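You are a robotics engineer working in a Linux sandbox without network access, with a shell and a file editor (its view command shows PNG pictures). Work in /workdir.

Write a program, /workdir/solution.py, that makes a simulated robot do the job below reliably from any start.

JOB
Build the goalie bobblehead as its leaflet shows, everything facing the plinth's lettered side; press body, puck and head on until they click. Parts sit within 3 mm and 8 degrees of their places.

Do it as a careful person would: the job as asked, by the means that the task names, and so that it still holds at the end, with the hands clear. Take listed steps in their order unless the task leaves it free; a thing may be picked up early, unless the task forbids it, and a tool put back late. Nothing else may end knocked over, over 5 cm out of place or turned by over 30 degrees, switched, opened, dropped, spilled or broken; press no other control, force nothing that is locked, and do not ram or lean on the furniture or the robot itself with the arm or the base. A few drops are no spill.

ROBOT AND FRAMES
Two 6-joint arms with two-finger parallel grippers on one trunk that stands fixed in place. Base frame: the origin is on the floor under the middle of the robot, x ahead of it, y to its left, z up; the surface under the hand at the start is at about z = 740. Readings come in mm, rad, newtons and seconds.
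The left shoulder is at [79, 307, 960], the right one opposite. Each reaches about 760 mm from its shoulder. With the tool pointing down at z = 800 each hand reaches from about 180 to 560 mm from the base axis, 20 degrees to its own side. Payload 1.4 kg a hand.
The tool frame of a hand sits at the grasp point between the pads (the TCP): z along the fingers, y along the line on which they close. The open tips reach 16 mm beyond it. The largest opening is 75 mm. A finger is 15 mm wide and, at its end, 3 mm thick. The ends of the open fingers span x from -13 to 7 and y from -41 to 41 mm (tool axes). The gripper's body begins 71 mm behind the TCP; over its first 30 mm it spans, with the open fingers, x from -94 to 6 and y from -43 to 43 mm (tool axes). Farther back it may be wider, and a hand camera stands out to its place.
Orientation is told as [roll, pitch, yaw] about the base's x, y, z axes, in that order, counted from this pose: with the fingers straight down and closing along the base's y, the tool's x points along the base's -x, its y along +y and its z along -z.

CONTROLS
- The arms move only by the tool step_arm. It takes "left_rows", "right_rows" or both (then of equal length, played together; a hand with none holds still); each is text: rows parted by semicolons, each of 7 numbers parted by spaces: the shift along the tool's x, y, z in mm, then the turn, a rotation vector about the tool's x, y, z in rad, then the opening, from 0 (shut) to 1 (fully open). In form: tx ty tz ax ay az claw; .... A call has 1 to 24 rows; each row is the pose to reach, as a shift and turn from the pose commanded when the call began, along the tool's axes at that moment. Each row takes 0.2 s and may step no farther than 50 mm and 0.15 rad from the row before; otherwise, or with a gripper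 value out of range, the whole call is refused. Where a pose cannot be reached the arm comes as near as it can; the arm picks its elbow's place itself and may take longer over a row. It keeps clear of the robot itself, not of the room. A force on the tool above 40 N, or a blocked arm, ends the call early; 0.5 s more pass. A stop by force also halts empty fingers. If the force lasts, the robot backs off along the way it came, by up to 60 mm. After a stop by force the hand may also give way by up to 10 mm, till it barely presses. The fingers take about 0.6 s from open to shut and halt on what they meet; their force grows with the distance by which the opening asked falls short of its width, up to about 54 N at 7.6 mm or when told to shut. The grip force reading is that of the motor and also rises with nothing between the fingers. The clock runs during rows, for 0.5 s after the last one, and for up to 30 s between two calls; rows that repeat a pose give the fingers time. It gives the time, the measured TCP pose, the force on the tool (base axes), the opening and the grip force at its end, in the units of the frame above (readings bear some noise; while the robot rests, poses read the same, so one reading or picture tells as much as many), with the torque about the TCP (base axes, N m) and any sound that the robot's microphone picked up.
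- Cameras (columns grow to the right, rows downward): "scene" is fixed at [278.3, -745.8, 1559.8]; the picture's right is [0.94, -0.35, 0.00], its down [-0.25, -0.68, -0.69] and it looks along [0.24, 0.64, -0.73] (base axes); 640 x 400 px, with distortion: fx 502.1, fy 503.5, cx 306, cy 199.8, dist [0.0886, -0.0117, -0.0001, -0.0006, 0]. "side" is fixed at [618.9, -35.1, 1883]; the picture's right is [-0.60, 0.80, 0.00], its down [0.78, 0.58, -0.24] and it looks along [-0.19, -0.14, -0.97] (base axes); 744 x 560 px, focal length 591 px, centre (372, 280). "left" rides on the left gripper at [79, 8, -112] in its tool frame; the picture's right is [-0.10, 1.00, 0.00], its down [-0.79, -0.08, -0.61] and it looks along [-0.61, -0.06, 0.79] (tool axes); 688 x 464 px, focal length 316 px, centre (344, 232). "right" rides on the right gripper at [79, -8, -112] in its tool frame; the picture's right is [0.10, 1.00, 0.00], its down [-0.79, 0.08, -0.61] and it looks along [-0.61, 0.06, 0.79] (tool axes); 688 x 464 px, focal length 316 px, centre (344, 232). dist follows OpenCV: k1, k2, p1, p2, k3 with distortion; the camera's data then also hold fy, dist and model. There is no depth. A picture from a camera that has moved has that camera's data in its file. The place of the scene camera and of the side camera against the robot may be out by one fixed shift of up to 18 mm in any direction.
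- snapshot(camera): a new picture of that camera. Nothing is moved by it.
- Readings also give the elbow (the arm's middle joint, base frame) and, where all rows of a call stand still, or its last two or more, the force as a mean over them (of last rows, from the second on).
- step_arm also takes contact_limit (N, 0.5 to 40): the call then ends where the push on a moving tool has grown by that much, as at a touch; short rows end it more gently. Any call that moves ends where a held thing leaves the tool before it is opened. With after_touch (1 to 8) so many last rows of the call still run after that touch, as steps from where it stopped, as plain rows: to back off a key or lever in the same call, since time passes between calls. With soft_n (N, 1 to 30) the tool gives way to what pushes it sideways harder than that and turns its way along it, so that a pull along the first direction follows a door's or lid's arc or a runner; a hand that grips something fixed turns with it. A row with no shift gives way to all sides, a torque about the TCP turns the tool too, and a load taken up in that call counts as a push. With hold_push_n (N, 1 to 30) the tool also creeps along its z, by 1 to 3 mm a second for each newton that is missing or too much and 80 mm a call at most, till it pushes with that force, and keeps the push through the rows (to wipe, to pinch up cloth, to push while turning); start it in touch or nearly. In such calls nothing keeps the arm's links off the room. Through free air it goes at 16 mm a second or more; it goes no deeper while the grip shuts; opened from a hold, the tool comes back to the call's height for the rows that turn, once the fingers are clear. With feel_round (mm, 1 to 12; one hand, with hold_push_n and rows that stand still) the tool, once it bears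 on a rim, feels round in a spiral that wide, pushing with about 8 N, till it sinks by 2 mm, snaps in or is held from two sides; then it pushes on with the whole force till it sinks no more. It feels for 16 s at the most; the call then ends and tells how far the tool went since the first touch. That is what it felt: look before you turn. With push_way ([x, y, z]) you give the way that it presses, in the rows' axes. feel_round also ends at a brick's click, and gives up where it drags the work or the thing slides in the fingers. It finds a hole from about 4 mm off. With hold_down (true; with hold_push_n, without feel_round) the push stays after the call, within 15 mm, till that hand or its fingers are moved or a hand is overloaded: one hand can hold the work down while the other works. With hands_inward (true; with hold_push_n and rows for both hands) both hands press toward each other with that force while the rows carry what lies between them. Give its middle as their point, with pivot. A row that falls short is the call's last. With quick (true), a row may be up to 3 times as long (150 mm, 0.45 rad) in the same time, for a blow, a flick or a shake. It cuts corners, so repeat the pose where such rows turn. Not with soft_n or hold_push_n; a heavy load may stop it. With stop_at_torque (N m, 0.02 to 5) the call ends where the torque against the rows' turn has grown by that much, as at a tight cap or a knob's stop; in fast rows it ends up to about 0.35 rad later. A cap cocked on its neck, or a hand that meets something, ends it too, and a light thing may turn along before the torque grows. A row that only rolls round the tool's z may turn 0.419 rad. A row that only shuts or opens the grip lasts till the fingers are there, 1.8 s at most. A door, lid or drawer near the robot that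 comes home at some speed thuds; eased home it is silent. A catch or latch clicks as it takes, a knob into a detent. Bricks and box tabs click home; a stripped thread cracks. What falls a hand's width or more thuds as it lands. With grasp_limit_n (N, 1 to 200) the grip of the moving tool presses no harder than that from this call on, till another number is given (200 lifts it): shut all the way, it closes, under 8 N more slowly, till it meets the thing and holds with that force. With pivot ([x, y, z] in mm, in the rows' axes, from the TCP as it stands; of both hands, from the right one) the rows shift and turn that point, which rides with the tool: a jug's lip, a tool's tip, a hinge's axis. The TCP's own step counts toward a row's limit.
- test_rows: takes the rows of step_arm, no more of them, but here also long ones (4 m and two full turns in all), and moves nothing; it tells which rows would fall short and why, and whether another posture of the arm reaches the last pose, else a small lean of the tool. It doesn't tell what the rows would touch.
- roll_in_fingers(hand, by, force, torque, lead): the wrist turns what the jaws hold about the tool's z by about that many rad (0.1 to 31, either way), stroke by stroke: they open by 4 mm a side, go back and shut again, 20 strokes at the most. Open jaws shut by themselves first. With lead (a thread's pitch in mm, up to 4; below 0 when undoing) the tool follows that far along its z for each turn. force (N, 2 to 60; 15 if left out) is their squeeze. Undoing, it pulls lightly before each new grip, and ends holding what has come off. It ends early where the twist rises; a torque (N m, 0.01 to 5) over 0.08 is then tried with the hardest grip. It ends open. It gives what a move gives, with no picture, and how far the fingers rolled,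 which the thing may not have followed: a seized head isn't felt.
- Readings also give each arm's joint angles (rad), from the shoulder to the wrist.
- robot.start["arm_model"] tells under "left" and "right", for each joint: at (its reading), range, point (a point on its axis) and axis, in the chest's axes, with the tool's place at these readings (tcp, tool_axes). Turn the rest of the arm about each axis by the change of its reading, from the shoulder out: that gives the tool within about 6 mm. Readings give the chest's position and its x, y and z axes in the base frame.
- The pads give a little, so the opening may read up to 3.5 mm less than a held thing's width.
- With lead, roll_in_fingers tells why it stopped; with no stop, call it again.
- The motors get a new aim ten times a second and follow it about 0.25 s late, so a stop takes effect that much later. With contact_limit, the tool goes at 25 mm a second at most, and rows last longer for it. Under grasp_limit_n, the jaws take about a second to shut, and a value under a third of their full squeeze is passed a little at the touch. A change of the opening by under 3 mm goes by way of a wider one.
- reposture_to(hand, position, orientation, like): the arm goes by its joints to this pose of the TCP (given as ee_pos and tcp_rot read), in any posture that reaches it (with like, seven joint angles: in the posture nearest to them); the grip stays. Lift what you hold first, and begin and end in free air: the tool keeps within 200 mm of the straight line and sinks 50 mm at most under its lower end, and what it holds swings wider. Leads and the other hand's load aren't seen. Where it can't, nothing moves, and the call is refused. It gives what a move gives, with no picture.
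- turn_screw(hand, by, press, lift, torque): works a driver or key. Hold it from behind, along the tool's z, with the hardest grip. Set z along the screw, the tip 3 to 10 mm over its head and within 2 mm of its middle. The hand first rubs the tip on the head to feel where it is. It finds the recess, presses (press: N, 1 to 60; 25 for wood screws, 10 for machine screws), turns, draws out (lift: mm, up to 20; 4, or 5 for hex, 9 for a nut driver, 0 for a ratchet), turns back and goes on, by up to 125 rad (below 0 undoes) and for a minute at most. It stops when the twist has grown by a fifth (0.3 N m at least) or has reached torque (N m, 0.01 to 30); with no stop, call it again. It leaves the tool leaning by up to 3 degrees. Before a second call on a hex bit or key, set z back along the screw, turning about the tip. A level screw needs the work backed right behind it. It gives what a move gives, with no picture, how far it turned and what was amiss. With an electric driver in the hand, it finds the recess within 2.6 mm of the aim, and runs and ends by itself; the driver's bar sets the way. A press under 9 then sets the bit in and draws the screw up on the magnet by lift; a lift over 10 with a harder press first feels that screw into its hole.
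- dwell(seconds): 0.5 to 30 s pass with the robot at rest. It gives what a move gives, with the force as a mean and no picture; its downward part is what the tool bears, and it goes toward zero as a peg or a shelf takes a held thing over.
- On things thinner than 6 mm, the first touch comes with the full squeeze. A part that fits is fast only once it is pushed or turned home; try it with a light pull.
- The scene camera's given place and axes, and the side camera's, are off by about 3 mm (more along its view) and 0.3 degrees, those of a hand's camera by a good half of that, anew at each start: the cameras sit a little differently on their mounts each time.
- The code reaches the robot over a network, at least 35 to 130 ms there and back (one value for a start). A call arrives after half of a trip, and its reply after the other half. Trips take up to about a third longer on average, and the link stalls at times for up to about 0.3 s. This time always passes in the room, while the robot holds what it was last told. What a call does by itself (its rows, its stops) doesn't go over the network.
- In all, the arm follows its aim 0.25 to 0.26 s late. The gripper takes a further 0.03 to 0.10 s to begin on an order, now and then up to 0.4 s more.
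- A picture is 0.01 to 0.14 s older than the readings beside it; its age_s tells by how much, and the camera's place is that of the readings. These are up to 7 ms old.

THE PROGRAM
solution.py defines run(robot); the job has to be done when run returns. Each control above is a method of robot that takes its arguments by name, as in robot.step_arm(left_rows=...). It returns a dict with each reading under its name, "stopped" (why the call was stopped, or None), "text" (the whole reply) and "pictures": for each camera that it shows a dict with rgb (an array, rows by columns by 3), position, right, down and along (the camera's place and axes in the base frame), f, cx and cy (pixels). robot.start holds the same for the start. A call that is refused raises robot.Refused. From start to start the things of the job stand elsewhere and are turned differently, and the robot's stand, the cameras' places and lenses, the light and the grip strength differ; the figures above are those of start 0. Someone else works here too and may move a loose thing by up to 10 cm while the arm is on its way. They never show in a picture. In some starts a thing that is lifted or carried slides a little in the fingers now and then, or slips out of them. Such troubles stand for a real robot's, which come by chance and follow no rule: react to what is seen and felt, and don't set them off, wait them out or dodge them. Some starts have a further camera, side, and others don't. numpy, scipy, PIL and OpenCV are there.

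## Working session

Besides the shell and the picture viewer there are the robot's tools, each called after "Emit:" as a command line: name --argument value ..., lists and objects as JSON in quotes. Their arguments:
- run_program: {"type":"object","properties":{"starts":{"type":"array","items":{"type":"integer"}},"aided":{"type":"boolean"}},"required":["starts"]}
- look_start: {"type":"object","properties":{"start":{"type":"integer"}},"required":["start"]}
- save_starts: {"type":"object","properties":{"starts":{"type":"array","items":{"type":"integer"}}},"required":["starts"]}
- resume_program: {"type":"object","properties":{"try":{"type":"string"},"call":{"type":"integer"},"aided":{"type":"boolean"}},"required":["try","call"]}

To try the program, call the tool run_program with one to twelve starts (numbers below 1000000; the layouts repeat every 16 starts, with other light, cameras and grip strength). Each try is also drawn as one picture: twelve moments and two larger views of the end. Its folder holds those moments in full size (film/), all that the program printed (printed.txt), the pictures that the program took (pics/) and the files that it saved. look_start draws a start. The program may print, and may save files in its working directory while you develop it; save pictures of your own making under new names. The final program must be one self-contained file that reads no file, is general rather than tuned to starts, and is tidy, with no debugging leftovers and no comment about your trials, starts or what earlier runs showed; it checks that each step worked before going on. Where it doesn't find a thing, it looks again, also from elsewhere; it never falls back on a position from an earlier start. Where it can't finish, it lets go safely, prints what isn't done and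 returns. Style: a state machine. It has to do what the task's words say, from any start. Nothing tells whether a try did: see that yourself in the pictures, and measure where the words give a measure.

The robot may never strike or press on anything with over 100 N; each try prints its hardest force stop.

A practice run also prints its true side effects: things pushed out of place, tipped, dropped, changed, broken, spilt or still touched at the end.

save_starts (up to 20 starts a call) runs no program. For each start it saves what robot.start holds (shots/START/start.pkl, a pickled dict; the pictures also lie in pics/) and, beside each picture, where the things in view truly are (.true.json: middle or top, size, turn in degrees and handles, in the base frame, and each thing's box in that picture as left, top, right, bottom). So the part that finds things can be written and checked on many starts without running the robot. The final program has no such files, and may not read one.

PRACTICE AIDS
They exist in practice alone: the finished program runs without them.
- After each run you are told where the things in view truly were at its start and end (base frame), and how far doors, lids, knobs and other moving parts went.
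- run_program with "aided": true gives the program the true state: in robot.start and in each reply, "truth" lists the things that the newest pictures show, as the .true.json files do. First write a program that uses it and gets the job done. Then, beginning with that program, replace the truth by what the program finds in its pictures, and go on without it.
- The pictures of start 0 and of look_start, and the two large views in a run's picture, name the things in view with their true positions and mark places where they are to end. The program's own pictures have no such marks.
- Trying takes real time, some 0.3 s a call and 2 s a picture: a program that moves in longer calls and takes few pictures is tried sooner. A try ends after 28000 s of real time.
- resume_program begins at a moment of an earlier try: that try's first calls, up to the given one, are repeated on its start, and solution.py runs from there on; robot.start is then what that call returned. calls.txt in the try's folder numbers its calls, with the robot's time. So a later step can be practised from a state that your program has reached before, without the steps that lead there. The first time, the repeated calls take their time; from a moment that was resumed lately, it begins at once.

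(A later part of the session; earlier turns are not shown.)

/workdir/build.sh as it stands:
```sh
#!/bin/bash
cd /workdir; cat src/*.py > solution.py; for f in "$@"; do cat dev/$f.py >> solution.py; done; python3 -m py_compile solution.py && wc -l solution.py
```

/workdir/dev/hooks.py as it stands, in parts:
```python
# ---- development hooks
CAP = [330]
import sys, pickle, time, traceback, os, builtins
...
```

```bash
cd /workdir; cat src/l_job.py
```

```text
# ---------------------------------------------------------------- the job

OVERVIEW = np.array([0.0, -0.3, 1.72, 1.48, 0, 0])
PATIENCE = 24    # so many steps may fail before the job is given up


def next_aim(eye, misses):
    """The likeliest place of a seat's mouth about the one that is seen from the direction `eye`.

    Sight errs most along its own line. A miss tells where the mouth is not, and how high its rim lies.
    """
    places = np.stack(np.meshgrid(*[np.linspace(-4, 4, 25)] * 3), -1).reshape(-1, 3)
    odds = np.exp(-0.5 * (places @ inv(0.9 ** 2 * np.eye(3) + 1.6 ** 2 * np.outer(eye, eye)) * places).sum(1))
    for miss in misses:
        odds *= 1 - 0.8 * np.exp(-0.5 * ((places - miss)[:, :2] ** 2).sum(1) / 0.8 ** 2)
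        odds *= np.exp(-0.5 * (places[:, 2] - min(miss[2], 1.5) - 0.3) ** 2 / len(misses))
    return places[odds.argmax()] * [1, 1, 0]


def within(centre, radius):
    """The odds of places on the table, for a thing that should be about that near to a centre."""
    return lambda places: np.exp(-(np.linalg.norm(places - centre[:2], axis=-1) / radius) ** 6)


class Job(Skills):
    """The state machine. A state is a method that does its step, checks it and returns the next state."""

    def __init__(self, robot):
        super().__init__(robot)
        self.todo, self.measures, self.reviewed = list(SEATS), {}, False
        self.leg, self.eye, self.misses, self.setbacks, self.sunk, self.snaps_before = None, None, [], 0, np.inf, 0
        self.troubles, self.failures, self.refuted, self.upset = 0, [], [], False
        self.first_ground, self.last_places = None, {}

    def run(self):
        state = self.start
        while state:
            try:
                state = state()
            except (Trouble, self.robot.Refused) as trouble:
                print(f'{state.__name__}: {trouble}')
                self.troubles += 1
                state = self.recover if self.troubles < PATIENCE + 3 else self.finish

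    @property
    def arm(self):
        return self.arms[self.leg.side]

    @property
    def holding(self):
        return bool(self.leg and self.held(self.arm))

    @property
    def lost(self):
        return [name for name in SHAPES if self.doubts[name] >= LOST]

    @property
    def unchecked(self):
        return [part for part in SEATS if part not in self.todo and part not in self.measures]

    # ---- finding the things

    def start(self):
        for arm in self.arms.values():
            self.park(arm)
            self.calibrate(arm)
        return self.survey

    def survey(self):
        """Looks over the whole table, for the things that are lost and for what else stands on it."""
        sights, variation = [], 0.2 * np.sin(2.4 * self.troubles)
        for side, arm in self.arms.items():
            for azimuth in (0.45, -0.1, -0.65):
                self.travel(arm, OVERVIEW + [SIDES[side] * (azimuth + variation), 0, 0, 0, 0, 0])
                sights.append(Sight(side, arm.joints, self.picture(arm)))
                self.tint[side] = np.median([sight.view.tint for sight in sights if sight.side == side], axis=0)
        for part in self.unchecked:
            self.dismiss(part)
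        for name in self.belief.things():
            if self.belief.parent[name] == 'world' and not still_there(self.belief, sights, name):
                self.doubts[name] = LOST
        if 'rest' in self.lost and 'rest' in self.belief.things():
            for part in self.belief.family('rest')[1:]:
                self.lose(part)
        for part in set(self.lost) & set(SEATS) & set(self.belief.things()):
            self.lose(part)
        for name in self.lost:
            self.find(name, sights)
        self.ground = Ground(self.belief, [(s.view, as_at(self.belief, s).pose(s.side + ' camera')) for s in sights])
        self.first_ground = self.first_ground or self.ground
        return self.choose

    def lose(self, part):
        self.last_places[part] = self.belief.middle(part)
        self.belief.forget(part)
        self.doubts[part], self.upset = LOST, True

    def odds(self, name, near):
        """The odds of places for a thing: less where others are, where it was looked for in vain, and far from
        where it was lost; least where something else stood from the first."""
        taken = [self.belief.middle(other) for other in self.belief.things()
                 if self.belief.root(other) != name and other not in self.lost]
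        taken += [place for other, place in self.refuted if other == name]

        def odds_of_place(places):
            odds = near(places) * np.min([1 - 0.5 * within(place, 40)(places) for place in taken], axis=0, initial=1)
            if name in self.last_places:
                odds = odds * (0.4 + 0.6 * within(self.last_places[name], 250)(places))
            return odds * (0.05 + 0.95 * self.first_ground.bare(places) if self.first_ground else 1)

        return odds_of_place

    def find(self, name, sights):
        """Searches the pictures of a survey for a thing."""
        if name == 'rest' and name not in self.belief.things():
            self.belief.put(name, 'world', stand(FREE, 0, 0), 0)
            for part, seat in IN_REST.items():
                self.belief.put(part, name, seat.pose, doubt(0.5, 0.3, 0.015, 0.005))
        near = within(np.zeros(2), 1000) if name == 'plinth' else within(self.belief.middle('plinth'), 600)
        found = search(self.belief, sights, name, self.odds(name, near), self.upset)
        if not found or found[0][0].score < 0.3:
            self.upset = True
            raise Trouble(f'the {name} is nowhere to be seen')
        self.belief, self.doubts[name] = joined(self.belief, found, name), GLIMPSED

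    def inspect(self, name):
        """Looks at a thing from near by. If its place is in doubt, it is searched for round about."""
        root, arm = self.belief.root(name), self.approach(name)
        view = self.search_near(arm, root) if self.doubts[root] else self.look(arm, name)
        if name == 'puck':
            self.belief = right_way_up(self.belief, view, arm.side + ' camera')

    def search_near(self, arm, name):
        place, sight = self.belief.middle(name), Sight(arm.side, arm.joints, self.picture(arm))
        found = search(self.belief, [sight], name, self.odds(name, within(place, 190)), self.upset)
        if not found or found[0][0].score < SEEN[name] + 0.05:
            self.refuted += [(name, place)] * (self.doubts[name] == LOST - 1)
            raise self.not_seen(arm, name)
        self.belief, self.doubts[name] = joined(self.belief, found, name), 0
        return sight.view

    # ---- taking a part

    def choose(self):
        """Plans the next leg: of the leaflet's next part, or of a later one that stands in its way."""
        self.leg, self.eye, self.misses, self.setbacks = None, None, [], 0
        if self.troubles >= PATIENCE:
            return self.finish
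        if self.ground is None or self.lost:
            return self.survey
        if self.doubts['plinth']:
            self.inspect('plinth')
        if self.unchecked:
            return self.verify
        if not self.todo:
            return self.finish if self.reviewed else self.review
        part = self.todo[0]
        self.inspect(part)
        planner = Planner(self.belief, self.ground, self.failures)
        leg = planner.leg(part)
        blocker, swept = planner.in_the_way(leg, part, [name for name in self.todo[1:] if name not in IN_REST])
        if blocker:
            self.inspect(blocker)
            leg = Planner(self.belief, self.ground, self.failures).leg(blocker, vacate=swept) or leg
        if not leg:
            self.ground, self.troubles = None, self.troubles + 3
            raise Trouble(f'no grip brings the {part} to its place')
        self.leg = leg
        if leg.part == 'puck':
            self.belief = self.belief.with_loose('puck', leg.start, 2, 0.03)
        return self.reach

    def reach(self):
        """Brings the open fingers round the part, looking at it again on the way."""
        arm, grip, part = self.arm, self.leg.grip, self.leg.part
        scale = np.diag(1 / np.array([2, min(1.2, (grip.opening - grip.width) / 6), 2, 0.02, 0.04, 0.02]))

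        def tips():
            return apply(self.belief.pose(part) @ grip.hand, hand_spheres(grip.opening)[:, :3])[:, 2].min() - TABLE

        def goal(step):
            return shift(z=max(0, 4 - tips())) @ self.belief.pose(part) @ grip.hand @ grip.path[step]

        def astray():
            self.look(arm, part)
            return self.miss(arm, np.eye(4), goal(-1))[:3]

        arm.fingers(grip.opening)
        self.travel(arm, self.belief.posture(arm.side, goal(0)))
        self.look(arm, part)
        self.slide(arm, goal(1))
        self.look(arm, part)
        for step in range(1, len(grip.path)):
            if step > 1:
                self.slide(arm, goal(step), 8)
            self.steer(arm, np.eye(4), goal(step), scale)
        miss = astray()
        if 4 < np.linalg.norm(miss) < 16 and grip.way @ grip.hand[:3, :3] @ miss < 9:    # else a fingertip is against it
            self.steer(arm, np.eye(4), goal(-1), scale)
            miss = astray()
        if np.linalg.norm(miss) > 10:
            raise Trouble(f'the {part} is not between the fingers')
        if tips() < 3:
            self.lower(arm, np.eye(4), 8)
        return self.grasp

    def gripped(self):
        width = self.leg.grip.width
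        return max(width - 8, 2) < self.arm.width < width + 8

    def check_grip(self):
        if not self.gripped():
            raise Trouble(f'the {self.leg.part} is not in the fingers as it should be')

    def grasp(self):
        """Shuts the fingers, lifts the part and measures how it sits in them."""
        arm, part = self.arm, self.leg.part
        arm.fingers(0)
        self.check_grip()
        self.snaps_before, self.sunk, axis = arm.snaps, np.inf, self.belief.pose(part)[:3, 2]
        self.belief.attach(part, arm.side)
        self.belief.loosen(part, [0.7, 1.5, 0.7, 0.03, 0.025, 0.03], inv(self.belief.local[part]))
        self.belief.loosen(part, doubt(0, 0, 0.03, 0))    # the fingers may have tipped it on its foot
        self.slide(arm, shift(*lift(part) * (axis if axis[2] > 0.95 else UP)) @ self.belief.pose(arm.side))
        self.check_grip()
        self.look(arm, part)
        return self.carry if self.leg.seat.depth else self.set_down

    # ---- putting a part on

    def mouth(self, height=0.0):
        """The part's pose when it is that high over the mouth of its seat."""
        seat = self.leg.seat
        return shift(z=seat.depth + height) @ self.belief.pose(seat.base) @ seat.pose

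    def height(self):
        return (self.belief.pose(self.leg.part) - self.mouth())[2, 3]

    def hand_for(self, T):
        """The pose of the hand that gives the held part this pose."""
        return T @ self.belief.pose(self.leg.side, self.leg.part)

    def watch(self):
        """Measures the held part against what it goes on."""
        if self.eye is not self.arm:
            self.look(self.arm, self.leg.part, trust=0.1)
        self.look(self.eye, self.leg.part, self.leg.seat.base, trust=0.1)

    def carry(self):
        """Brings the part near its seat. The other hand's camera watches if its own cannot, or has not done well."""
        arm, leg, other = self.arm, self.leg, self.arms[OTHER[self.leg.side]]
        watched = blind(self.belief, arm.side, self.belief.pose(arm.side, leg.part)) or self.setbacks % 3 == 2
        back = shift(z=25) if watched else shift(*(-45 * leg.grip.way * [1, 1, 0] + 35 * UP))
        self.eye = arm
        self.travel(arm, self.belief.posture(arm.side, self.hand_for(self.mouth() @ back)))
        self.check_grip()
        if watched:
            cost, q = self.vantage(other, leg.seat.base, alone=False)
            if cost < 20:
                self.travel(other, q, alone=False)
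                self.eye = other
        self.look(self.eye, leg.seat.base, leg.part, trust=0.07)
        return self.align

    def align(self):
        """Steers the part to where a turn of the shoulder alone lowers it into its seat."""
        arm, part, across = self.arm, self.leg.part, 0.55
        self.slide(arm, self.hand_for(self.mouth(12)))
        scale = np.diag(1 / doubt(across, 2, 0.035, across / SHAPES[part].high[0]))
        for _ in range(4):
            self.check_grip()
            self.watch()
            point = self.belief.local[part]
            arc = (adjoint(inv(point)) @ LINKAGE.jacobian(arm.q))[:3, 1]
            scale[:2, 2] = -arc[:2] / arc[2] / across
            aim = next_aim(unit(self.belief.pose(self.eye.side + ' camera', part)[:3, 3]), self.misses)
            if self.steer(arm, point, self.mouth() @ shift(*(aim + 4.5 * arc / arc[2])), scale):
                break
        return self.insert

    def seated(self):
        seat = self.leg.seat
        if seat.clicks:
            return self.arm.snaps > self.snaps_before and self.height() < 10 - seat.depth
        return -seat.depth - 4 < self.sunk < -0.55 * seat.depth

    def clicks_missing(self, parts):
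        """How many of these parts have not clicked, or have popped loose again, by what was heard."""
        return sum(SEATS[part].clicks for part in parts) - sum(arm.snaps - arm.pops for arm in self.arms.values())

    def firmest(self):
        """The most force that the part may be pressed with at its present height."""
        seat = self.leg.seat
        if self.seated():
            return 24 if seat.clicks else 4 * (self.sunk > 2 - seat.depth)
        if not -seat.depth - 4 < self.sunk < -1.8:
            return 4
        return 24 if seat.clicks and self.sunk < 9 - seat.depth else 8

    def insert(self):
        """Sinks the part by small steps. It presses harder only once it is seen to have gone in."""
        arm, part, seat, force = self.arm, self.leg.part, self.leg.seat, 2
        parts = [name for name in SEATS if name == part or name not in self.todo]
        self.lower(arm, self.belief.local[part], self.height() + 2.5)
        landing = (inv(self.mouth()) @ self.belief.pose(part))[:3, 3]
        for _ in range(30):
            before = self.height()
            self.press(arm, part, self.mouth(max(before - 3, -seat.depth - 1)), force)
            self.check_grip()
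            if seat.clicks and self.seated() and self.clicks_missing(parts) <= 0:
                break
            if before - self.height() < 1:
                self.watch()
                self.sunk = self.height()
                if force == 2:
                    landing[2] = self.sunk
                force += 2 if force < 8 else 4
                if force > self.firmest():
                    break
        arm.relax()
        if self.seated():
            return self.release
        self.misses, self.sunk = [*self.misses, landing], np.inf
        if len(self.misses) % 4 == 0 or abs(landing[2]) > 2.5:
            raise Trouble(f'the {part} does not go into its seat')
        self.slide(arm, shift(z=12 - self.height()) @ self.belief.pose(arm.side))
        return self.align

    def set_down(self):
        """Puts the part on the table, lowering it till it rests there."""
        arm, point = self.arm, self.belief.local[self.leg.part]
        self.travel(arm, self.belief.posture(arm.side, self.hand_for(self.mouth(30))))
        if self.gripped() and not self.doubts[self.leg.part]:
            self.look(arm, self.leg.part)
            point = self.belief.local[self.leg.part]
        self.slide(arm, self.hand_for(self.mouth(10)))
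        self.steer(arm, point, self.mouth(8), np.diag(1 / np.array([5, 5, 5, 0.03, 0.03, 0.06])))
        self.lower(arm, point, self.height() + 15)
        arm.relax()
        return self.release

    def back_off(self):
        arm, grip = self.arm, self.leg.grip
        arm.fingers(grip.opening)
        self.slide(arm, self.belief.pose(arm.side) @ grip.path[0])

    def release(self):
        part, seat = self.leg.part, self.leg.seat
        if seat.depth:
            self.belief.put(part, seat.base, seat.pose, doubt(0.7, 0.5, 0.03, 0.03))
            self.todo.remove(part)
        else:
            self.belief = self.belief.with_loose(part, seat.pose, 5, 0.1)
        self.doubts[part] = 0 if seat.depth or standing(seat.pose) else MISSED
        self.back_off()
        return self.verify if seat.depth else self.choose

    # ---- checking the work

    def measure(self, part, view, camera):
        """Measures a part against its seat in a picture, and notes the result if it is within the bounds."""
        seat, belief = SEATS[part], self.belief.moved()
        belief.put(part, seat.base, seat.pose, doubt(1, 2, 0.04, 0.04))
        score, belief = find_again(belief, view, camera, part)
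        off = untwist(inv(seat.pose) @ belief.local[part])
        distance, angle = np.linalg.norm(off[:3]), np.degrees(np.linalg.norm(off[3:]))
        if score >= SEEN[part] and distance < 3 and angle < 8:
            self.belief, self.doubts[part] = belief, 0
            self.measures[part] = f'{distance:.1f} mm and {angle:.1f} degrees from its place'

    def dismiss(self, part):
        """Gives up a part that was not seen in its place. If it has no click to vouch for it, it is done again."""
        self.doubts[part] = 0
        if SEATS[part].clicks:
            self.measures[part] = 'clicked on, but not seen to be within 3 mm and 8 degrees of its place'
        else:
            self.todo = [name for name in SEATS if name == part or name in self.todo]
            self.lose(part)

    def verify(self):
        """Measures the parts that have been put on; one that seems amiss is looked at from elsewhere."""
        arm, self.leg, self.eye = self.eye, None, None
        arm = arm or self.approach(self.unchecked[0])
        view = self.look(arm, 'plinth')
        for part in self.unchecked:
            self.measure(part, view, arm.side + ' camera')
        for part in self.unchecked:
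            self.bad_views.append(self.belief.pose(arm.side + ' camera')[:3, 3])
            self.doubts[part] += 1
            if self.doubts[part] == LOST:
                self.dismiss(part)
        return self.choose

    def review(self):
        """Has all parts measured once more, now that the last one is on."""
        self.measures, self.reviewed, self.eye = {}, True, self.approach('body')
        return self.verify

    # ---- when a step has failed

    def recover(self):
        """Gets the hand clear of the work, with the part if it is still held and not yet in its seat."""
        if not self.leg:
            return self.choose
        arm, part = self.arm, self.leg.part
        self.setbacks += 1
        if not self.holding:
            if not self.doubts[self.belief.root(part)]:
                self.failures.append((part, arm.side, self.leg.grip.hand.tolist()))
                if part in self.todo:    # the fingers may have knocked it over
                    self.belief.attach(part, 'world')
                    self.doubts[part], self.upset = MISSED, True
            return self.withdraw
        if arm.width < 2:
            self.lose(part)
            return self.withdraw
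        if self.leg.seat.depth and np.linalg.norm((self.belief.pose(part) - self.mouth())[:2, 3]) < 10:
            if self.seated():
                arm.relax()
                return self.release
            self.slide(arm, shift(z=max(30 - self.height(), 5)) @ self.belief.pose(arm.side))
        if not self.leg.seat.depth and self.setbacks > 2:
            return self.let_go
        if self.troubles >= PATIENCE or self.lost or not self.gripped() or self.setbacks > 5:
            return self.abandon
        return self.regauge

    def withdraw(self):
        with contextlib.suppress(Trouble):
            self.back_off()
        return self.choose

    def regauge(self):
        """Measures the held part anew, with the bare table behind it, and its base; then plans on from there."""
        arm, leg = self.arm, self.leg
        self.inspect('plinth')
        before = self.belief.local[leg.part]
        self.belief.loosen(leg.part, np.array([0.5, 0.2, 0.5, 0.01, 0.035, 0.01]) * (1 + self.doubts[leg.part]), inv(before))
        view = self.look(arm, leg.part, trust=0.02)
        if leg.part == 'puck':
            self.belief = right_way_up(self.belief, view, arm.side + ' camera')
        if np.linalg.norm((self.belief.local[leg.part] - before)[:3, 3]) > 1.5:
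            self.misses = []
        grip = leg.grip._replace(hand=inv(self.belief.local[leg.part]))
        self.leg = Planner(self.belief, self.ground, self.failures).leg(leg.part, held=(arm.side, grip)) or leg
        return self.carry if self.leg.seat.depth else self.set_down

    def abandon(self):
        """Chooses the nearest free spot of the table for the held part, as it hangs, to begin afresh with it."""
        part, T = self.leg.part, self.belief.pose(self.leg.part)
        spots = self.ground.spots(self.belief.scene('world', [name for name in self.belief.things() if name != part]))
        if not len(spots):
            return self.let_go
        x, y, _ = spots[np.linalg.norm(spots - T[:3, 3], axis=1).argmin()]
        lay = SHAPES[part].lying(-T[2, :3])
        self.failures.append((part, self.leg.side, self.leg.grip.hand.tolist()))
        self.leg = self.leg._replace(seat=on_table(stand(x, y, heading(T @ inv(lay))) @ lay))
        self.doubts[part], self.upset = MISSED, True
        return self.set_down

    def let_go(self):
        """Lowers the hand till what it holds rests on something, and leaves it there."""
        with contextlib.suppress(Trouble, self.robot.Refused):
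            self.lower(self.arm, np.eye(4), 150)
        self.lose(self.leg.part)
        return self.withdraw

    def finish(self):
        """Lets go of what may still be held, takes the hands away and reports."""
        steps = [self.let_go, self.withdraw] if self.holding else []
        for step in steps + [functools.partial(self.park, arm) for arm in self.arms.values()]:
            with contextlib.suppress(Trouble, self.robot.Refused):
                step()
        for part in SEATS:
            print(f'{part}:', 'not done' if part in self.todo else self.measures.get(part, 'put on, but not measured'))
        if self.clicks_missing(set(SEATS) - set(self.todo)) > 0:
            print('not done: a part has popped loose and has not clicked again')


def run(robot):
    Job(robot).run()
```

```bash
cd /workdir; cat src/i_plan.py src/k_skills.py
```

```text
# ---------------------------------------------------------------- choosing grips

# A hold: the point between the pads, the lean of the closing line, the sides to come from, the spot of
# the pads that meets the point, the width there, the opening before and after, its drawback, and the
# slope on which the hand comes in, if not along its fingers.
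Hold = namedtuple('Hold', 'centre lean spins pad width opening cost slope', defaults=[None])
Grip = namedtuple('Grip', 'hand width opening way path cost')
Leg = namedtuple('Leg', 'part side grip start seat cost swept')
PITCHES = (0.1, 0.25, 0.4, 0.55, 0.7, 0.85, 1.0, 1.1, 1.2, 1.28, 1.35, 1.42)
ODD_PITCHES = (*np.arange(-3.05, 0, 0.15), *np.arange(1.55, 3.15, 0.15))
HOLDS = {
    'backdrop': [Hold((0, 0, 50), 0, (0, np.pi), (-2, 0, 3), 72, WIDEST, 0, 0),
                 Hold((0, 0, 65), 0, (0, np.pi), (-2, 0, 3), 72, WIDEST, 0.5, 0),
                 Hold((0, 0, 80), 0, (0, np.pi), (-2, 0, 3), 72, WIDEST, 1.5, 0),
                 Hold((0, 0, 84), 0, (0,), (2, 0, 10), 72, WIDEST, 4, np.pi / 2),
                 Hold((0, 0, 84), 0, (-0.1, 0.1), (2, 0, 8), 72, WIDEST, 7, np.pi / 2)],
    'body': [Hold((0, -2, 66), 0, (0, np.pi), (-2, 0, 6), 58.6, WIDEST, 0),
             Hold((0, 0, 81), 0, (0, np.pi), (-2, 0, 6), 52, WIDEST, 3),
             Hold((0, 0, 72), 0, (np.pi / 2, -np.pi / 2), (0, 0, 10), 27, 60, 3)],
    'stick': [Hold((-19.3, 0, 34), -0.19, (0, np.pi), (0, 0, 10), 9.6, 26, 3),
              Hold((-24.1, 0, 54), -0.18, (0, np.pi), (0, 0, 10), 6.4, 26, 0.5),
              Hold((-27.3, 0, 72), -0.18, (0, np.pi), (0, 0, 10), 5.8, 26, 1.5)],
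    'puck': [Hold((0, 0, 7), 0, (0,), (3.5, 0, 13.5), 18, 32, 0),
             Hold((0, 0, 4), 0, (0,), (2.5, 0, 14.5), 18, 32, 5)],
    'head': [Hold((0, 1, 43), 0, [spin], (-2, 0, 4), 47 + 6 * np.sin(spin) ** 2, WIDEST, 0) for spin in ROUND]}
TIP_PADS = {'backdrop': (-0.5, 0, 15), 'stick': (-0.5, 0, 15), 'body': (0, 0, 11)}    # for a part that lies


def entries(touch, slant):
    """Ways for a hand to come round a part that it could touch from that far, as (distance, turn, step aside).

    The backdrop leaves the fingers just 2 mm a side, so on a slant they pass its edges one after the other.
    """
    if not slant:
        return [[(touch + 34, 0, 0), (touch + 9, 0, 0), (0.6 * touch + 5, 0, 0), (0, 0, 0)]]
    steps = ((44, -3), (19, -3), (1, -3), (-1, 2), (-17, 2))
    return [[(touch + more, 0.25 * s, aside * s) for more, aside in steps] + [(0, 0, 0)] for s in (-1, 1)]


@functools.lru_cache(None)
def grips(name, fallen):
    """The grips on a part. Each comes in along `way`, through the poses of `path`, told from the last."""
    shape, holds, found = SHAPES[name], HOLDS[name], []
    if fallen and name in TIP_PADS:
        holds = [hold._replace(pad=pad, cost=hold.cost + extra, slope=None)
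                 for hold in holds for pad, extra in ((hold.pad, 0), (TIP_PADS[name], 2))]
    for hold in holds:
        for spin, pitch in itertools.product(hold.spins, PITCHES + ODD_PITCHES * fallen):
            facing = shift(*hold.centre) @ turn('y', hold.lean) @ turn('z', np.pi / 2 + spin)
            hand = facing @ turn('y', -pitch) @ FINGERS_DOWN @ shift(*-np.array(hold.pad))
            way = hand[:3, 2] if hold.slope is None else (facing @ turn('y', hold.slope))[:3, 0]
            spheres, shut, room = hand_spheres(hold.opening), hand_spheres(hold.width), (hold.opening - hold.width) / 2
            passing = apply(hand, spheres[:, :3]) - np.arange(0, 90, 4.0)[:, None, None] * way
            gap = shape.distance(passing, spheres[:, 3]).min(1)
            if gap.min() > min(4, room - 0.6) and shape.distance(apply(hand, shut[:, :3]), shut[:, 3]).min() > -3.5:
                for entry in entries(4.0 * np.flatnonzero(gap < room + 3).max(initial=3) - 3, hold.slope == 0):
                    path = [turn('z', slant) @ shift(*-distance * way) @ hand @ shift(y=aside) for distance, slant, aside in entry]
                    found.append(Grip(hand, hold.width, hold.opening, way, inv(hand) @ path, hold.cost))
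    return found


def lift(name):
    return 20 + max(15, SEATS[name].depth)


def pitch_of(hand):
    return np.arctan2(-hand[..., 2, 0], -hand[..., 2, 2])


def strain(q):
    """How much worse than an easy one each posture is; infinite where it is out of reach."""
    margin = LINKAGE.margin(q)
    return np.where(margin > 0.07, 30 * np.maximum(0, 0.35 - margin) ** 2 + 0.5 * q[..., 4] ** 2
                    + 15 * np.maximum(0, 1.15 - q[..., 2]) ** 2, np.inf)


def blind(belief, side, hand):
    """Whether the camera of a hand that has this pose on a part fails to see the part's foot from above."""
    camera = hand @ belief.local[side + ' camera']
    _, down, ahead = apply(inv(camera), -10 * UP)
    return down < -0.67 * ahead or unit(camera[:3, 3])[2] < 0.2


def on_table(T):
    return Seat('world', T, 0, False)


def lays(belief, name):
    """The ways to put a part on the table between legs: upright, as it lies now, or half turned over."""
    down = -belief.pose(name)[2, :3]
    lying = belief.parent[name] == 'world' and down[2] > -0.95
    if name in IN_REST:
        return [SHAPES[name].lying((0, np.sign(down[1]) or 1, 0))] * int(lying)
    downs = [down] * int(lying) + [down * [1, 1, 0] + [0, 0.01, 0]] * int(down[2] > 0.3)
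    return [np.eye(4)] + [SHAPES[name].lying(each) for each in downs]


def tips_over(belief, name):
    """The poses from which a flat part that lies the wrong way up falls on to a better side when let go."""
    _, back, top = -belief.pose(name)[2, :3]
    if belief.parent[name] == 'world' and name in IN_REST and back < -0.7:
        return [shift(y=-45) @ SHAPES[name].lying((0, 0.2, -1))]
    if belief.parent[name] == 'world' and name == 'puck' and top > -0.7:
        return [SHAPES[name].lying((0, s, 0.38 if top > 0.7 else -1.3)) for s in (-1, 1)]
    return []


class Planner:
    """Finds the cheapest way of a part to its seat, in legs between which it is put on the table."""

    def __init__(self, belief, ground, failures):
        self.belief, self.ground, self.failures = belief, ground, failures

    def places(self, name, scene, vacate):
        """Free places on the table, each facing all ways."""
        spots = self.ground.spots(scene)
        if vacate is not None:
            low = vacate[vacate[:, 2] - vacate[:, 3] < TABLE + SHAPES[name].high[2] + 25]
            spots = spots[(cdist(spots[:, :2], low[:, :2]) - low[:, 3]).min(1, initial=99) > 55]
        if self.belief.pose(name)[2, 2] < 0.95:    # a fallen part has many more grips to be weighed
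            spots = spots[::1 + len(spots) // 30]
        return stand(spots[:, :1], spots[:, 1:2], heading(self.belief.pose('plinth')) + ROUND[::2]).reshape(-1, 4, 4)

    def where(self, seat):
        """A seat's pose in the world, once the parts before it are on."""
        if seat.base in SEATS:
            return self.where(SEATS[seat.base]) @ seat.pose
        return seat.pose if seat.base == 'world' else self.belief.pose(seat.base) @ seat.pose

    def effort(self, name, side, grip, poses):
        """The cost of one grip on a part at each of these poses, whatever else stands there."""
        hands, cost, spheres = poses @ grip.hand, np.full(len(poses), np.inf), hand_spheres(grip.opening)
        k = (hands[:, 2, :3] @ spheres[:, :3].T - spheres[:, 3]).min(1) + hands[:, 2, 3] > TABLE - 1
        k &= (poses[:, 2, :3] @ grip.way < 0.1) & (hands[:, 2, 2] < 0)
        k &= (poses[:, 2, 2] < 0.95) | (pitch_of(hands) > -0.8)
        cost[k] = strain(self.belief.posture(side, hands[k])) + 3 * (pitch_of(hands[k]) - 0.45) ** 2
        return cost + grip.cost / 2 + 4 * self.failures.count((name, side, grip.hand.tolist()))

    def leg(self, name, ignored=(), vacate=None, held=None):
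        """The first leg of the way. With `held`, a side and a grip, the part is in that grip already.

        With `vacate`, spheres that another way sweeps, the leg ends on the table and clear of them.
        """
        belief, spins = self.belief, turn('z', ROUND if name == 'puck' else ROUND[:1])
        rooms = {side: Room(belief, self.ground, side, [name, *ignored], parked=True) for side in SIDES}
        places = self.places(name, rooms['left'].scene, vacate)
        starts, goals = belief.pose(name) @ spins, [on_table(T) for lay in tips_over(belief, name) for T in places @ lay]
        goals = goals or [SEATS[name]._replace(pose=T) for T in SEATS[name].pose @ spins]
        seats = [*map(on_table, starts), *goals, *(on_table(T) for lay in lays(belief, name) for T in places @ lay)]
        poses, ends = np.array([self.where(seat) for seat in seats]), len(starts) + np.arange(len(goals))
        options = [held] * bool(held) + list(itertools.product(SIDES, grips(name, bool(starts[0, 2, 2] < 0.95))))
        cost, postures = np.transpose([self.effort(name, *option, poses) for option in options]), {}
        if goals[0].depth:
            cost[ends] = 2 * cost[ends] + [0 if pitch_of(grip.hand) > 0 else np.inf for _, grip in options]
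        if held:
            cost[:len(starts)], cost[0, 0], postures[0, 0] = np.inf, 0, belief.joints[held[0]][None]
        useful = np.isfinite(cost).any(0)
        cost, options = cost[:, useful], list(itertools.compress(options, useful))
        unchecked = np.ones_like(cost)
        for tries in range(2000 if options else 0):    # the room is checked only for chains that promise most
            total, path = cheapest(cost + unchecked * max(0, tries - 40) / 25, len(starts), ends, vacate is None)
            if total == np.inf:
                break
            if all(pair in postures for pair in path):
                (start, k), (end, _) = path[:2]
                swept = [belief.spheres(options[k][0], postures[i, k], hand_spheres(options[k][1].opening)) for i, k in path]
                swept = np.vstack([np.c_[centres.reshape(-1, 3), np.tile(radii, len(centres))] for centres, radii in swept])
                return Leg(name, *options[k], poses[start], seats[end], total, swept)
            for i, k in set(path) - set(postures):
                side, grip = options[k]
                hand = poses[i] @ grip.hand
                way = [hand, *hand @ grip.path[:-1], *shift(z=[15, lift(name)]) @ hand]
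                q = postures[i, k] = belief.posture(side, np.array(way))
                gap = rooms[side].clearance(q, hand_spheres(grip.opening)).min()
                sight = rooms[side].sight(hand, poses[i][:3, 3] + 12 * UP if seats[i].depth else hand[:3, 3])
                cost[i, k] += max(0, 14 - gap) ** 2 / 25 + max(0, 4 - gap) ** 2
                cost[i, k] += 14 if seats[i].depth and blind(belief, side, grip.hand) else 5 * np.clip(8 - sight, 0, 8)
                if gap < 0 or LINKAGE.margin(q).min() < 0.04:
                    cost[i, k] = np.inf
            unchecked[tuple(zip(*path))] = 0
        return None

    def in_the_way(self, leg, name, movable):
        """The movable part that spoils the way of another, if any, and the room that this way needs."""
        ideal = self.leg(name, movable) if movable else None
        if not ideal or (leg and leg.cost < ideal.cost + 4):
            return None, None
        gaps = [shape.distance(apply(inv(T), ideal.swept[:, :3]), ideal.swept[:, 3]).min()
                for shape, T in self.belief.scene('world', movable)]
        return movable[np.argmin(gaps)], ideal.swept


def cheapest(cost, starts, ends, direct):
    """The best chain of up to five legs in a table of costs (poses by grips), as pairs of pose and grip."""
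    poses, options = (np.arange(n) for n in cost.shape)
    reached, trail, best = np.where(poses < starts, 0, np.inf), [], (np.inf, [])
    for legs in range(5):
        origin = (reached[:, None] + cost).argmin(0)
        held = reached[origin] + cost[origin, options] + 12
        if held.min() >= best[0]:
            break
        choice = (held + cost).argmin(1)
        reached = held[choice] + cost[poses, choice]
        trail.append((origin, choice))
        end, path = ends[reached[ends].argmin()], []
        total = reached[end] if legs or direct else np.inf
        for origin, choice in trail[::-1]:
            path = [(origin[choice[end]], choice[end]), (end, choice[end])] + path
            end = path[0][0]
        best = min(best, (total, path))
        reached[:ends[-1] + 1] = np.inf
    return best


# ---------------------------------------------------------------- moving by sight

SUBSETS = np.array(list(itertools.product((0.0, 1.0), repeat=6)))[1:]
LANDING_NOISE = np.array([3.0, 3.0, 2.5, 5.0, 2.5, 2.5]) / 1000
GLIMPSED, MISSED, LOST = 1, 2, 4    # degrees of doubt about a thing's place; each look that fails adds one


class Skills:
    """The robot's senses and motions, all by way of one belief."""

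    def __init__(self, robot):
        self.robot, self.ground, self.tint = robot, None, dict.fromkeys(SIDES)
        self.arms = {side: Arm(robot, side) for side in SIDES}
        self.belief, self.bad_views = Belief(self.arms), []
        self.doubts = Counter(dict.fromkeys(PROBES, LOST))
        for arm in self.arms.values():
            arm.listener = lambda arm=arm: self.belief.arm_moved(arm.side, arm.joints)
            arm.pair = list(self.arms.values())
            arm.listener()

    def held(self, arm):
        return [name for name in self.belief.things() if self.belief.parent[name] == arm.side]

    def calibrate(self, arm):
        """Learns how a camera sits on its hand from the fingers in its picture."""
        camera, view = arm.side + ' camera', View(self.robot.snapshot(camera=arm.side)['pictures'][arm.side])
        self.belief, _ = self.belief.fitted(
            view, camera, lambda trial: {arm.side: finger_outline(view, trial.pose(arm.side, camera), arm.width)},
            self.belief, (9, 8, 6, 4, 3, 2, 1.5, 1, 1))

    def picture(self, arm):
        view = View(self.robot.snapshot(camera=arm.side)['pictures'][arm.side], self.tint[arm.side])
        for each in self.arms.values():
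            if each is arm or self.held(each):
                view.hide_hand(self.belief.pose(arm.side + ' camera', each.side), each.width)
        return view

    def look(self, arm, *names, trust=0.04):
        """Updates the belief from a new picture of these things and of what they sit on.

        The greater the trust, the less readily a held part is believed to have slid in the fingers.
        Only the camera of the hand that holds it can tell that.
        """
        view = self.picture(arm)
        for name in dict.fromkeys(each for name in names if name in SHAPES for each in (self.belief.root(name), name)):
            afar = self.belief.parent[name] == OTHER[arm.side]
            firmness = np.inf if afar else trust if self.belief.parent[name] == arm.side else 0.04
            score, belief = find_again(self.belief, view, arm.side + ' camera', name, firmness)
            if score < SEEN[name] - 0.1 * afar:
                raise self.not_seen(arm, name)
            self.belief, self.doubts[name] = belief, 0
        return view

    def not_seen(self, arm, name):
        self.doubts[name] = max(self.doubts[name] + 1, MISSED)
        self.bad_views.append(self.belief.pose(arm.side + ' camera')[:3, 3])
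        return Trouble(f'the {name} is not seen where it should be')

    def bulk(self, arm):
        """Spheres that fill a hand and what it holds."""
        cargo = [cargo_spheres(*thing) for thing in self.belief.scene(arm.side, self.held(arm))]
        return np.vstack([hand_spheres(arm.width), *cargo])

    def travel(self, arm, goal, alone=True):
        """Takes an arm to a posture by a way that is clear. If it is to be alone, the other arm is parked first."""
        if alone:
            self.park(self.arms[OTHER[arm.side]])
        if LINKAGE.margin(goal) < -0.01:
            raise Trouble(f'the {arm.side} hand cannot reach its goal')
        held = self.held(arm)
        arm.follow(Room(self.belief, self.ground, arm.side, held).route(arm.q, goal, self.bulk(arm), bool(held)), 40)

    def park(self, arm):
        if np.abs(arm.q - PARK[arm.side]).max() > 0.1:
            self.travel(arm, PARK[arm.side], alone=False)

    def vantage(self, arm, name, alone=True):
        """The cost and the posture of an arm's best near view of a thing, from where no look has just failed.

        A hand that holds a part sees the thing beside the part. Flat things show badly from the side.
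        """
        belief, side, held = self.belief, arm.side, self.held(arm)
        middle = apply(belief.pose(name), SHAPES[name].middle)
        distances = 175 if self.doubts[belief.root(name)] >= MISSED else 125 if alone else (110, 150, 190, 230)
        grid = np.meshgrid(ROUND, np.arange(0.05, 1.2, 0.15), (-90, 90) if held else 0, distances)
        azimuth, pitch, aside, distance = (each.ravel() for each in grid)
        hands = shift(*middle) @ turn('z', azimuth) @ turn('y', -pitch) @ FINGERS_DOWN @ shift(-10, aside, -distance)
        q, eyes = belief.posture(side, hands), (hands @ belief.local[side + ' camera'])[:, :3, 3]
        gap = Room(belief, self.ground, side, held, alone).clearance(q, self.bulk(arm))
        free = Room(belief, self.ground, side, [*belief.family(name), *held], alone).sight(hands, middle)
        cost = strain(q) + 5 * (pitch - 0.6) ** 2 + (distance - 125) / 100
        cost += np.maximum(0, 45 - gap) ** 2 / 60 + np.maximum(0, 25 - free) / 5
        cost += 3 * unit(apply(inv(belief.pose(name)), eyes)[:, :2])[:, 0] ** 8
        cost += sum(5 * np.exp(-((eyes - eye) ** 2).sum(1) / 100 ** 2) for eye in self.bad_views[-3:])
        return cost.min() + (np.abs(arm.q - PARK[side]).max() < 0.1), q[cost.argmin()]

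    def approach(self, name):
        """Brings a camera near a thing, that of the hand that holds a part if any does. Returns that arm."""
        arms = [arm for arm in self.arms.values() if self.held(arm)] or self.arms.values()
        (cost, q), arm = min(((self.vantage(arm, name), arm) for arm in arms), key=lambda option: option[0][0])
        if cost > 45:
            self.doubts[self.belief.root(name)] += 1
            raise Trouble(f'no camera gets near the {name}')
        self.travel(arm, q)
        return arm

    def slide(self, arm, hand, pace=12):
        """Takes the hand to a pose along a straight line."""
        start = self.belief.pose(arm.side)
        step = untwist(inv(start) @ hand)
        way = self.belief.posture(arm.side, np.array([start @ twist(t * step) for t in np.linspace(0, 1, 9)]))
        if LINKAGE.margin(way).min() < -0.01:
            raise Trouble(f'the {arm.side} hand cannot reach its goal')
        arm.follow(way[1:] - np.linspace(way[0] - arm.q, 0, 9)[1:], pace)

    def miss(self, arm, point, goal):
        """The motion, in its own axes, that takes a frame that rides with the hand to its goal."""
        return untwist(inv(self.belief.pose(arm.side) @ point) @ goal)

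    def steer(self, arm, point, goal, scale):
        """Nudges such a frame till its scaled miss is under 1, each time by the few joints that promise most.

        Returns whether it was there from the first.
        """
        for nudges in range(10):
            miss = scale @ self.miss(arm, point, goal)
            if np.abs(miss).max() < 1 + 0.07 * nudges:
                break
            J = scale @ adjoint(inv(point)) @ LINKAGE.jacobian(arm.q)
            steps = np.linalg.pinv(J * SUBSETS[:, None]) @ miss * SUBSETS
            steps /= np.abs(steps / 0.1).max(1, keepdims=True).clip(1)
            left = ((steps @ J.T - miss) ** 2).sum(1) + 0.5 * SUBSETS @ ((J * LANDING_NOISE) ** 2).sum(0).clip(0, 6)
            step = steps[left.argmin()]
            arm.nudge(step + np.where(step != 0, arm.play + np.sign(step) * arm.PLAY, 0))
        return nudges == 0

    def lower(self, arm, point, distance):
        """Lowers a frame that rides with the hand by the shoulder alone, that far or till it rests on something."""
        start, command = self.belief.pose(arm.side) @ point, arm.q + arm.lag.mean(0)
        lever = -start[2, :3] @ (adjoint(inv(point)) @ LINKAGE.jacobian(arm.q))[:3, 1]
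        command[1] = arm.q[1] + arm.lag[1, 1]
        while True:
            left = (self.belief.pose(arm.side) @ point - start)[2, 3] + distance
            if left < 1 or (command[1] - arm.q[1] - arm.lag[1, 1]) * lever > 3.5:
                return
            command[1] += min(left, 8) / lever
            arm.send([command] * 2)

    def press(self, arm, part, goal, force):
        """Draws a held part toward its goal and pushes it down there with about that force.

        The command leads the soft arm by 80 mm at most, or the arm would count as blocked.
        """
        point = self.belief.local[part]
        J = adjoint(inv(point)) @ LINKAGE.jacobian(arm.q)
        step = np.linalg.solve(J, self.miss(arm, point, goal))
        give = J[2] * arm.YIELD
        command = arm.q + step + np.clip(3 * step, *arm.lag) - give * min(force, 80 / np.linalg.norm(J[:3] @ give))
        arm.send([*np.linspace(arm.command, command, 6)[1:], command])
```

```bash
cd /workdir; sed -i 's/^CAP = \[330\]/CAP = [520]/' dev/hooks.py; ./build.sh hooks drop; cat ev.sh sum.sh log.sh
```

```text
2290 solution.py
#!/bin/bash
# ev.sh run [chars]: the events from the first drop on
cd /workdir; d=$(ls -d runs/$1* | tail -1); echo "## $d"; sed -n '/DROPPED\|left the tool/,$p' $d/log.txt | grep -E "== (reach|release|regauge|abandon|let_go|finish)|PRINT|TEXT|AMISS|Error|NOTHING|FAR|NEAR|plan" | grep -v "heard: snap$\|misses \[\]\|not done" | sed -E 's/  */ /g; s/\[ /[/g; s/ \]/]/g; s/== (reach|release) t=[0-9/]* //; s/ t=[0-9/]*//; s/; the commanded.*//; s/PRINT //; s/backdrop/bd/g; s/ where it should be//; s/the (right|left) arm was stopped: //; s/([0-9]\.[0-9])[0-9]([] ])/\1\2/g; s/ [0-9]+s$//' | cut -c1-140 | tr '\n' '|' | cut -c1-${2:-1800}; echo
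#!/bin/bash
# sum.sh <run-prefix> : one short line per event
cd /workdir; for d in runs/$1*; do echo "## $d"; grep -E "== (reach|release|regauge|abandon|finish)|PRINT|TEXT|AMISS|Error|TRUTH|NOTHING|${3:-NOTHING}" $d/log.txt | grep -v "heard: snap$" | sed -E 's/  */ /g; s/\[ /[/g; s/ \]/]/g; s/== (reach|release) t=[0-9/]* //; s/ from its place//; s/ mm and /mm /; s/ degrees/d/; s/; the commanded.*//; s/ to (plinth|body) / /' | grep -v "misses \[\]" | cut -c1-${2:-130} | tr '\n' '|' | sed -E 's/PRINT //g; s/\|\[[0-9]*\] (backdrop|body|stick|puck|head): / \1 /g'; echo; done
#!/bin/bash
# log.sh [run-glob] : the log of the newest (or given) run
cd /workdir; d=$(ls -d runs/${1:-*}* | tail -1); echo $d; grep -v '^ *[~^]*$' $d/log.txt | sed 's/  */ /g; s/\[ /[/g; s/ \]/]/g' | cut -c1-${2:-230}
```

Emit:
run_program --starts '[2,9,13]'

```text
start 2: the program ran to its end; ended at 968 s after 390 calls; force stops 0; side effects: none; picture: runs/028_start2/film.png
truly, at the start (base frame, mm): backdrop board middle [605.0, 37.0, 791.0], turned -14.0 degrees; goalie stick middle [505.0, 62.0, 787.0], turned -14.0 degrees; goalie body middle [559.0, 223.0, 786.0], turned 125.0 degrees; tiny puck middle [411.0, 109.0, 745.0], turned -36.0 degrees; polar bear head middle [322.0, 147.0, 772.0], turned 175.0 degrees; bobblehead plinth middle [428.0, 216.0, 752.0], turned -45.0 degrees; neck spring middle [555.0, 220.0, 855.0], turned to -0.0 degrees (shut 0.0, open 10.0); battery cover middle [255.0, 467.0, 758.0], turned -45.0 degrees; blue battery middle [182.0, 518.0, 765.0], turned -45.0 degrees; goalie bobblehead leaflet middle [596.0, 447.0, 873.0], turned -59.0 degrees; slotted rest middle [559.0, 49.0, 748.0], turned -14.0 degrees; small cherry jar middle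 [309.0, -429.0, 773.0], turned -135.0 degrees; thumb nut middle [138.0, 562.0, 747.0], turned -45.0 degrees
truly, at the end (base frame, mm): backdrop board middle [452.0, 238.0, 791.0], turned -45.0 degrees; goalie stick middle [504.0, 62.0, 787.0], turned -14.0 degrees; goalie body middle [559.0, 223.0, 786.0], turned 125.0 degrees; tiny puck middle [411.0, 109.0, 745.0], turned -36.0 degrees; polar bear head middle [441.0, -82.0, 772.0], turned 46.0 degrees; mini ginger ale can middle [238.0, -500.0, 784.0], turned -135.0 degrees; small cherry jar middle [309.0, -429.0, 773.0], turned -135.0 degrees; battery cover middle [255.0, 467.0, 758.0], turned -45.0 degrees; yellow button cap middle [184.0, 424.0, 749.0], turned -45.0 degrees; blue battery middle [182.0, 518.0, 765.0], turned -45.0 degrees; blue battery middle [136.0, 472.0, 765.0], turned -45.0 degrees; small juice box middle [302.0, -564.0, 782.0], turned -135.0 degrees; small sage tin middle [373.0, -493.0, 768.0], turned -135.0 degrees; thumb nut middle [138.0, 562.0, 747.0], turned -45.0 degrees; chilling stone box middle [394.0, -585.0, 758.0], turned -135.0 degrees; bobblehead plinth middle [427.0, 215.0, 752.0], turned -45.0 degrees
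truly, parts that move: neck spring turns from 0 (shut) to 10 (open) degrees: -0 at the start, -0 to -0 on the way, -0 at the end

start 9: the program ran to its end; ended at 204 s after 90 calls; force stops 0; side effects: none; picture: runs/028_start9/film.png
truly, at the start (base frame, mm): backdrop board middle [546.0, -523.0, 791.0], turned -99.0 degrees; goalie stick middle [562.0, -421.0, 787.0], turned -99.0 degrees; goalie body middle [397.0, -146.0, 786.0], turned -17.0 degrees; tiny puck middle [521.0, -30.0, 745.0], turned -20.0 degrees; polar bear head middle [391.0, -328.0, 772.0], turned 30.0 degrees; neck spring middle [399.0, -141.0, 855.0], turned to -0.0 degrees (shut 0.0, open 10.0); slotted rest middle [553.0, -476.0, 748.0], turned -99.0 degrees; small cherry jar middle [15.0, -522.0, 773.0], turned 180.0 degrees; bobblehead plinth middle [555.0, -150.0, 752.0], turned -90.0 degrees; yellow button cap middle [530.0, 170.0, 749.0], turned -90.0 degrees; blue battery middle [530.0, 238.0, 765.0], turned -90.0 degrees; battery cover middle [610.0, 150.0, 758.0], turned -90.0 degrees
truly, at the end (base frame, mm): backdrop board middle [589.0, -150.0, 791.0], turned -90.0 degrees; goalie stick middle [559.0, -420.0, 787.0], turned -100.0 degrees; goalie body middle [397.0, -146.0, 786.0], turned -17.0 degrees; tiny puck middle [521.0, -30.0, 745.0], turned -20.0 degrees; polar bear head middle [391.0, -328.0, 772.0], turned 30.0 degrees; small cherry jar middle [15.0, -522.0, 773.0], turned 180.0 degrees; neck spring middle [399.0, -141.0, 855.0], turned to -0.0 degrees (shut 0.0, open 10.0); thumb nut middle [530.0, 300.0, 747.0], turned -90.0 degrees; slotted rest middle [549.0, -474.0, 748.0], turned -100.0 degrees; goal light base middle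 [570.0, 487.0, 769.0], turned -90.0 degrees; blue battery middle [530.0, 238.0, 765.0], turned -90.0 degrees
truly, parts that move: neck spring turns from 0 (shut) to 10 (open) degrees: -0 at the start, -0 to -0 on the way, -0 at the end

start 13: the program ran to its end; ended at 512 s after 195 calls; force stops 0; side effects: none; picture: runs/028_start13/film.png
truly, at the start (base frame, mm): backdrop board middle [518.0, -525.0, 791.0], turned -96.0 degrees; goalie stick middle [529.0, -422.0, 787.0], turned -96.0 degrees; goalie body middle [383.0, -164.0, 786.0], turned -35.0 degrees; tiny puck middle [521.0, 1.0, 745.0], turned 157.0 degrees; polar bear head middle [437.0, -358.0, 772.0], turned 107.0 degrees; neck spring middle [386.0, -160.0, 855.0], turned to -0.0 degrees (shut 0.0, open 10.0); small cherry jar middle [-35.0, -572.0, 773.0], turned 180.0 degrees; small sage tin middle [-35.0, -662.0, 768.0], turned 180.0 degrees; yellow button cap middle [480.0, 120.0, 749.0], turned -90.0 degrees; blue battery middle [480.0, 188.0, 765.0], turned -90.0 degrees; mini ginger ale can middle [-135.0, -572.0, 784.0], turned 180.0 degrees; bobblehead plinth middle [505.0, -200.0, 752.0], turned -90.0 degrees; battery cover middle [560.0, 100.0, 758.0], turned -90.0 degrees; blue battery middle [545.0, 188.0, 765.0], turned -90.0 degrees; thumb nut middle [480.0, 250.0, 747.0], turned -90.0 degrees; thumb nut middle [545.0, 250.0, 747.0], turned -90.0 degrees
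truly, at the end (base frame, mm): backdrop board middle [556.0, -530.0, 754.0], turned -96.0 degrees; goalie stick middle [529.0, -423.0, 787.0], turned -96.0 degrees; goalie body middle [312.0, 183.0, 786.0], turned -29.0 degrees; tiny puck middle [521.0, 1.0, 745.0], turned 157.0 degrees; polar bear head middle [437.0, -358.0, 772.0], turned 107.0 degrees; neck spring middle [315.0, 188.0, 855.0], turned to 0.1 degrees (shut 0.0, open 10.0); goal light base middle [520.0, 437.0, 769.0], turned -90.0 degrees; thumb nut middle [480.0, 250.0, 747.0], turned -90.0 degrees; slotted rest middle [523.0, -478.0, 748.0], turned -96.0 degrees; small cherry jar middle [-35.0, -572.0, 773.0], turned 180.0 degrees; blue battery middle [480.0, 188.0, 765.0], turned -90.0 degrees; bulb rest middle [485.0, 635.0, 749.0], turned -90.0 degrees; thumb nut middle [545.0, 250.0, 747.0], turned -90.0 degrees; small sage tin middle [-35.0, -662.0, 768.0], turned 180.0 degrees
truly, parts that move: neck spring turns from 0 (shut) to 10 (open) degrees: -0 at the start, -0 to 0.1 on the way, 0.1 at the end
```

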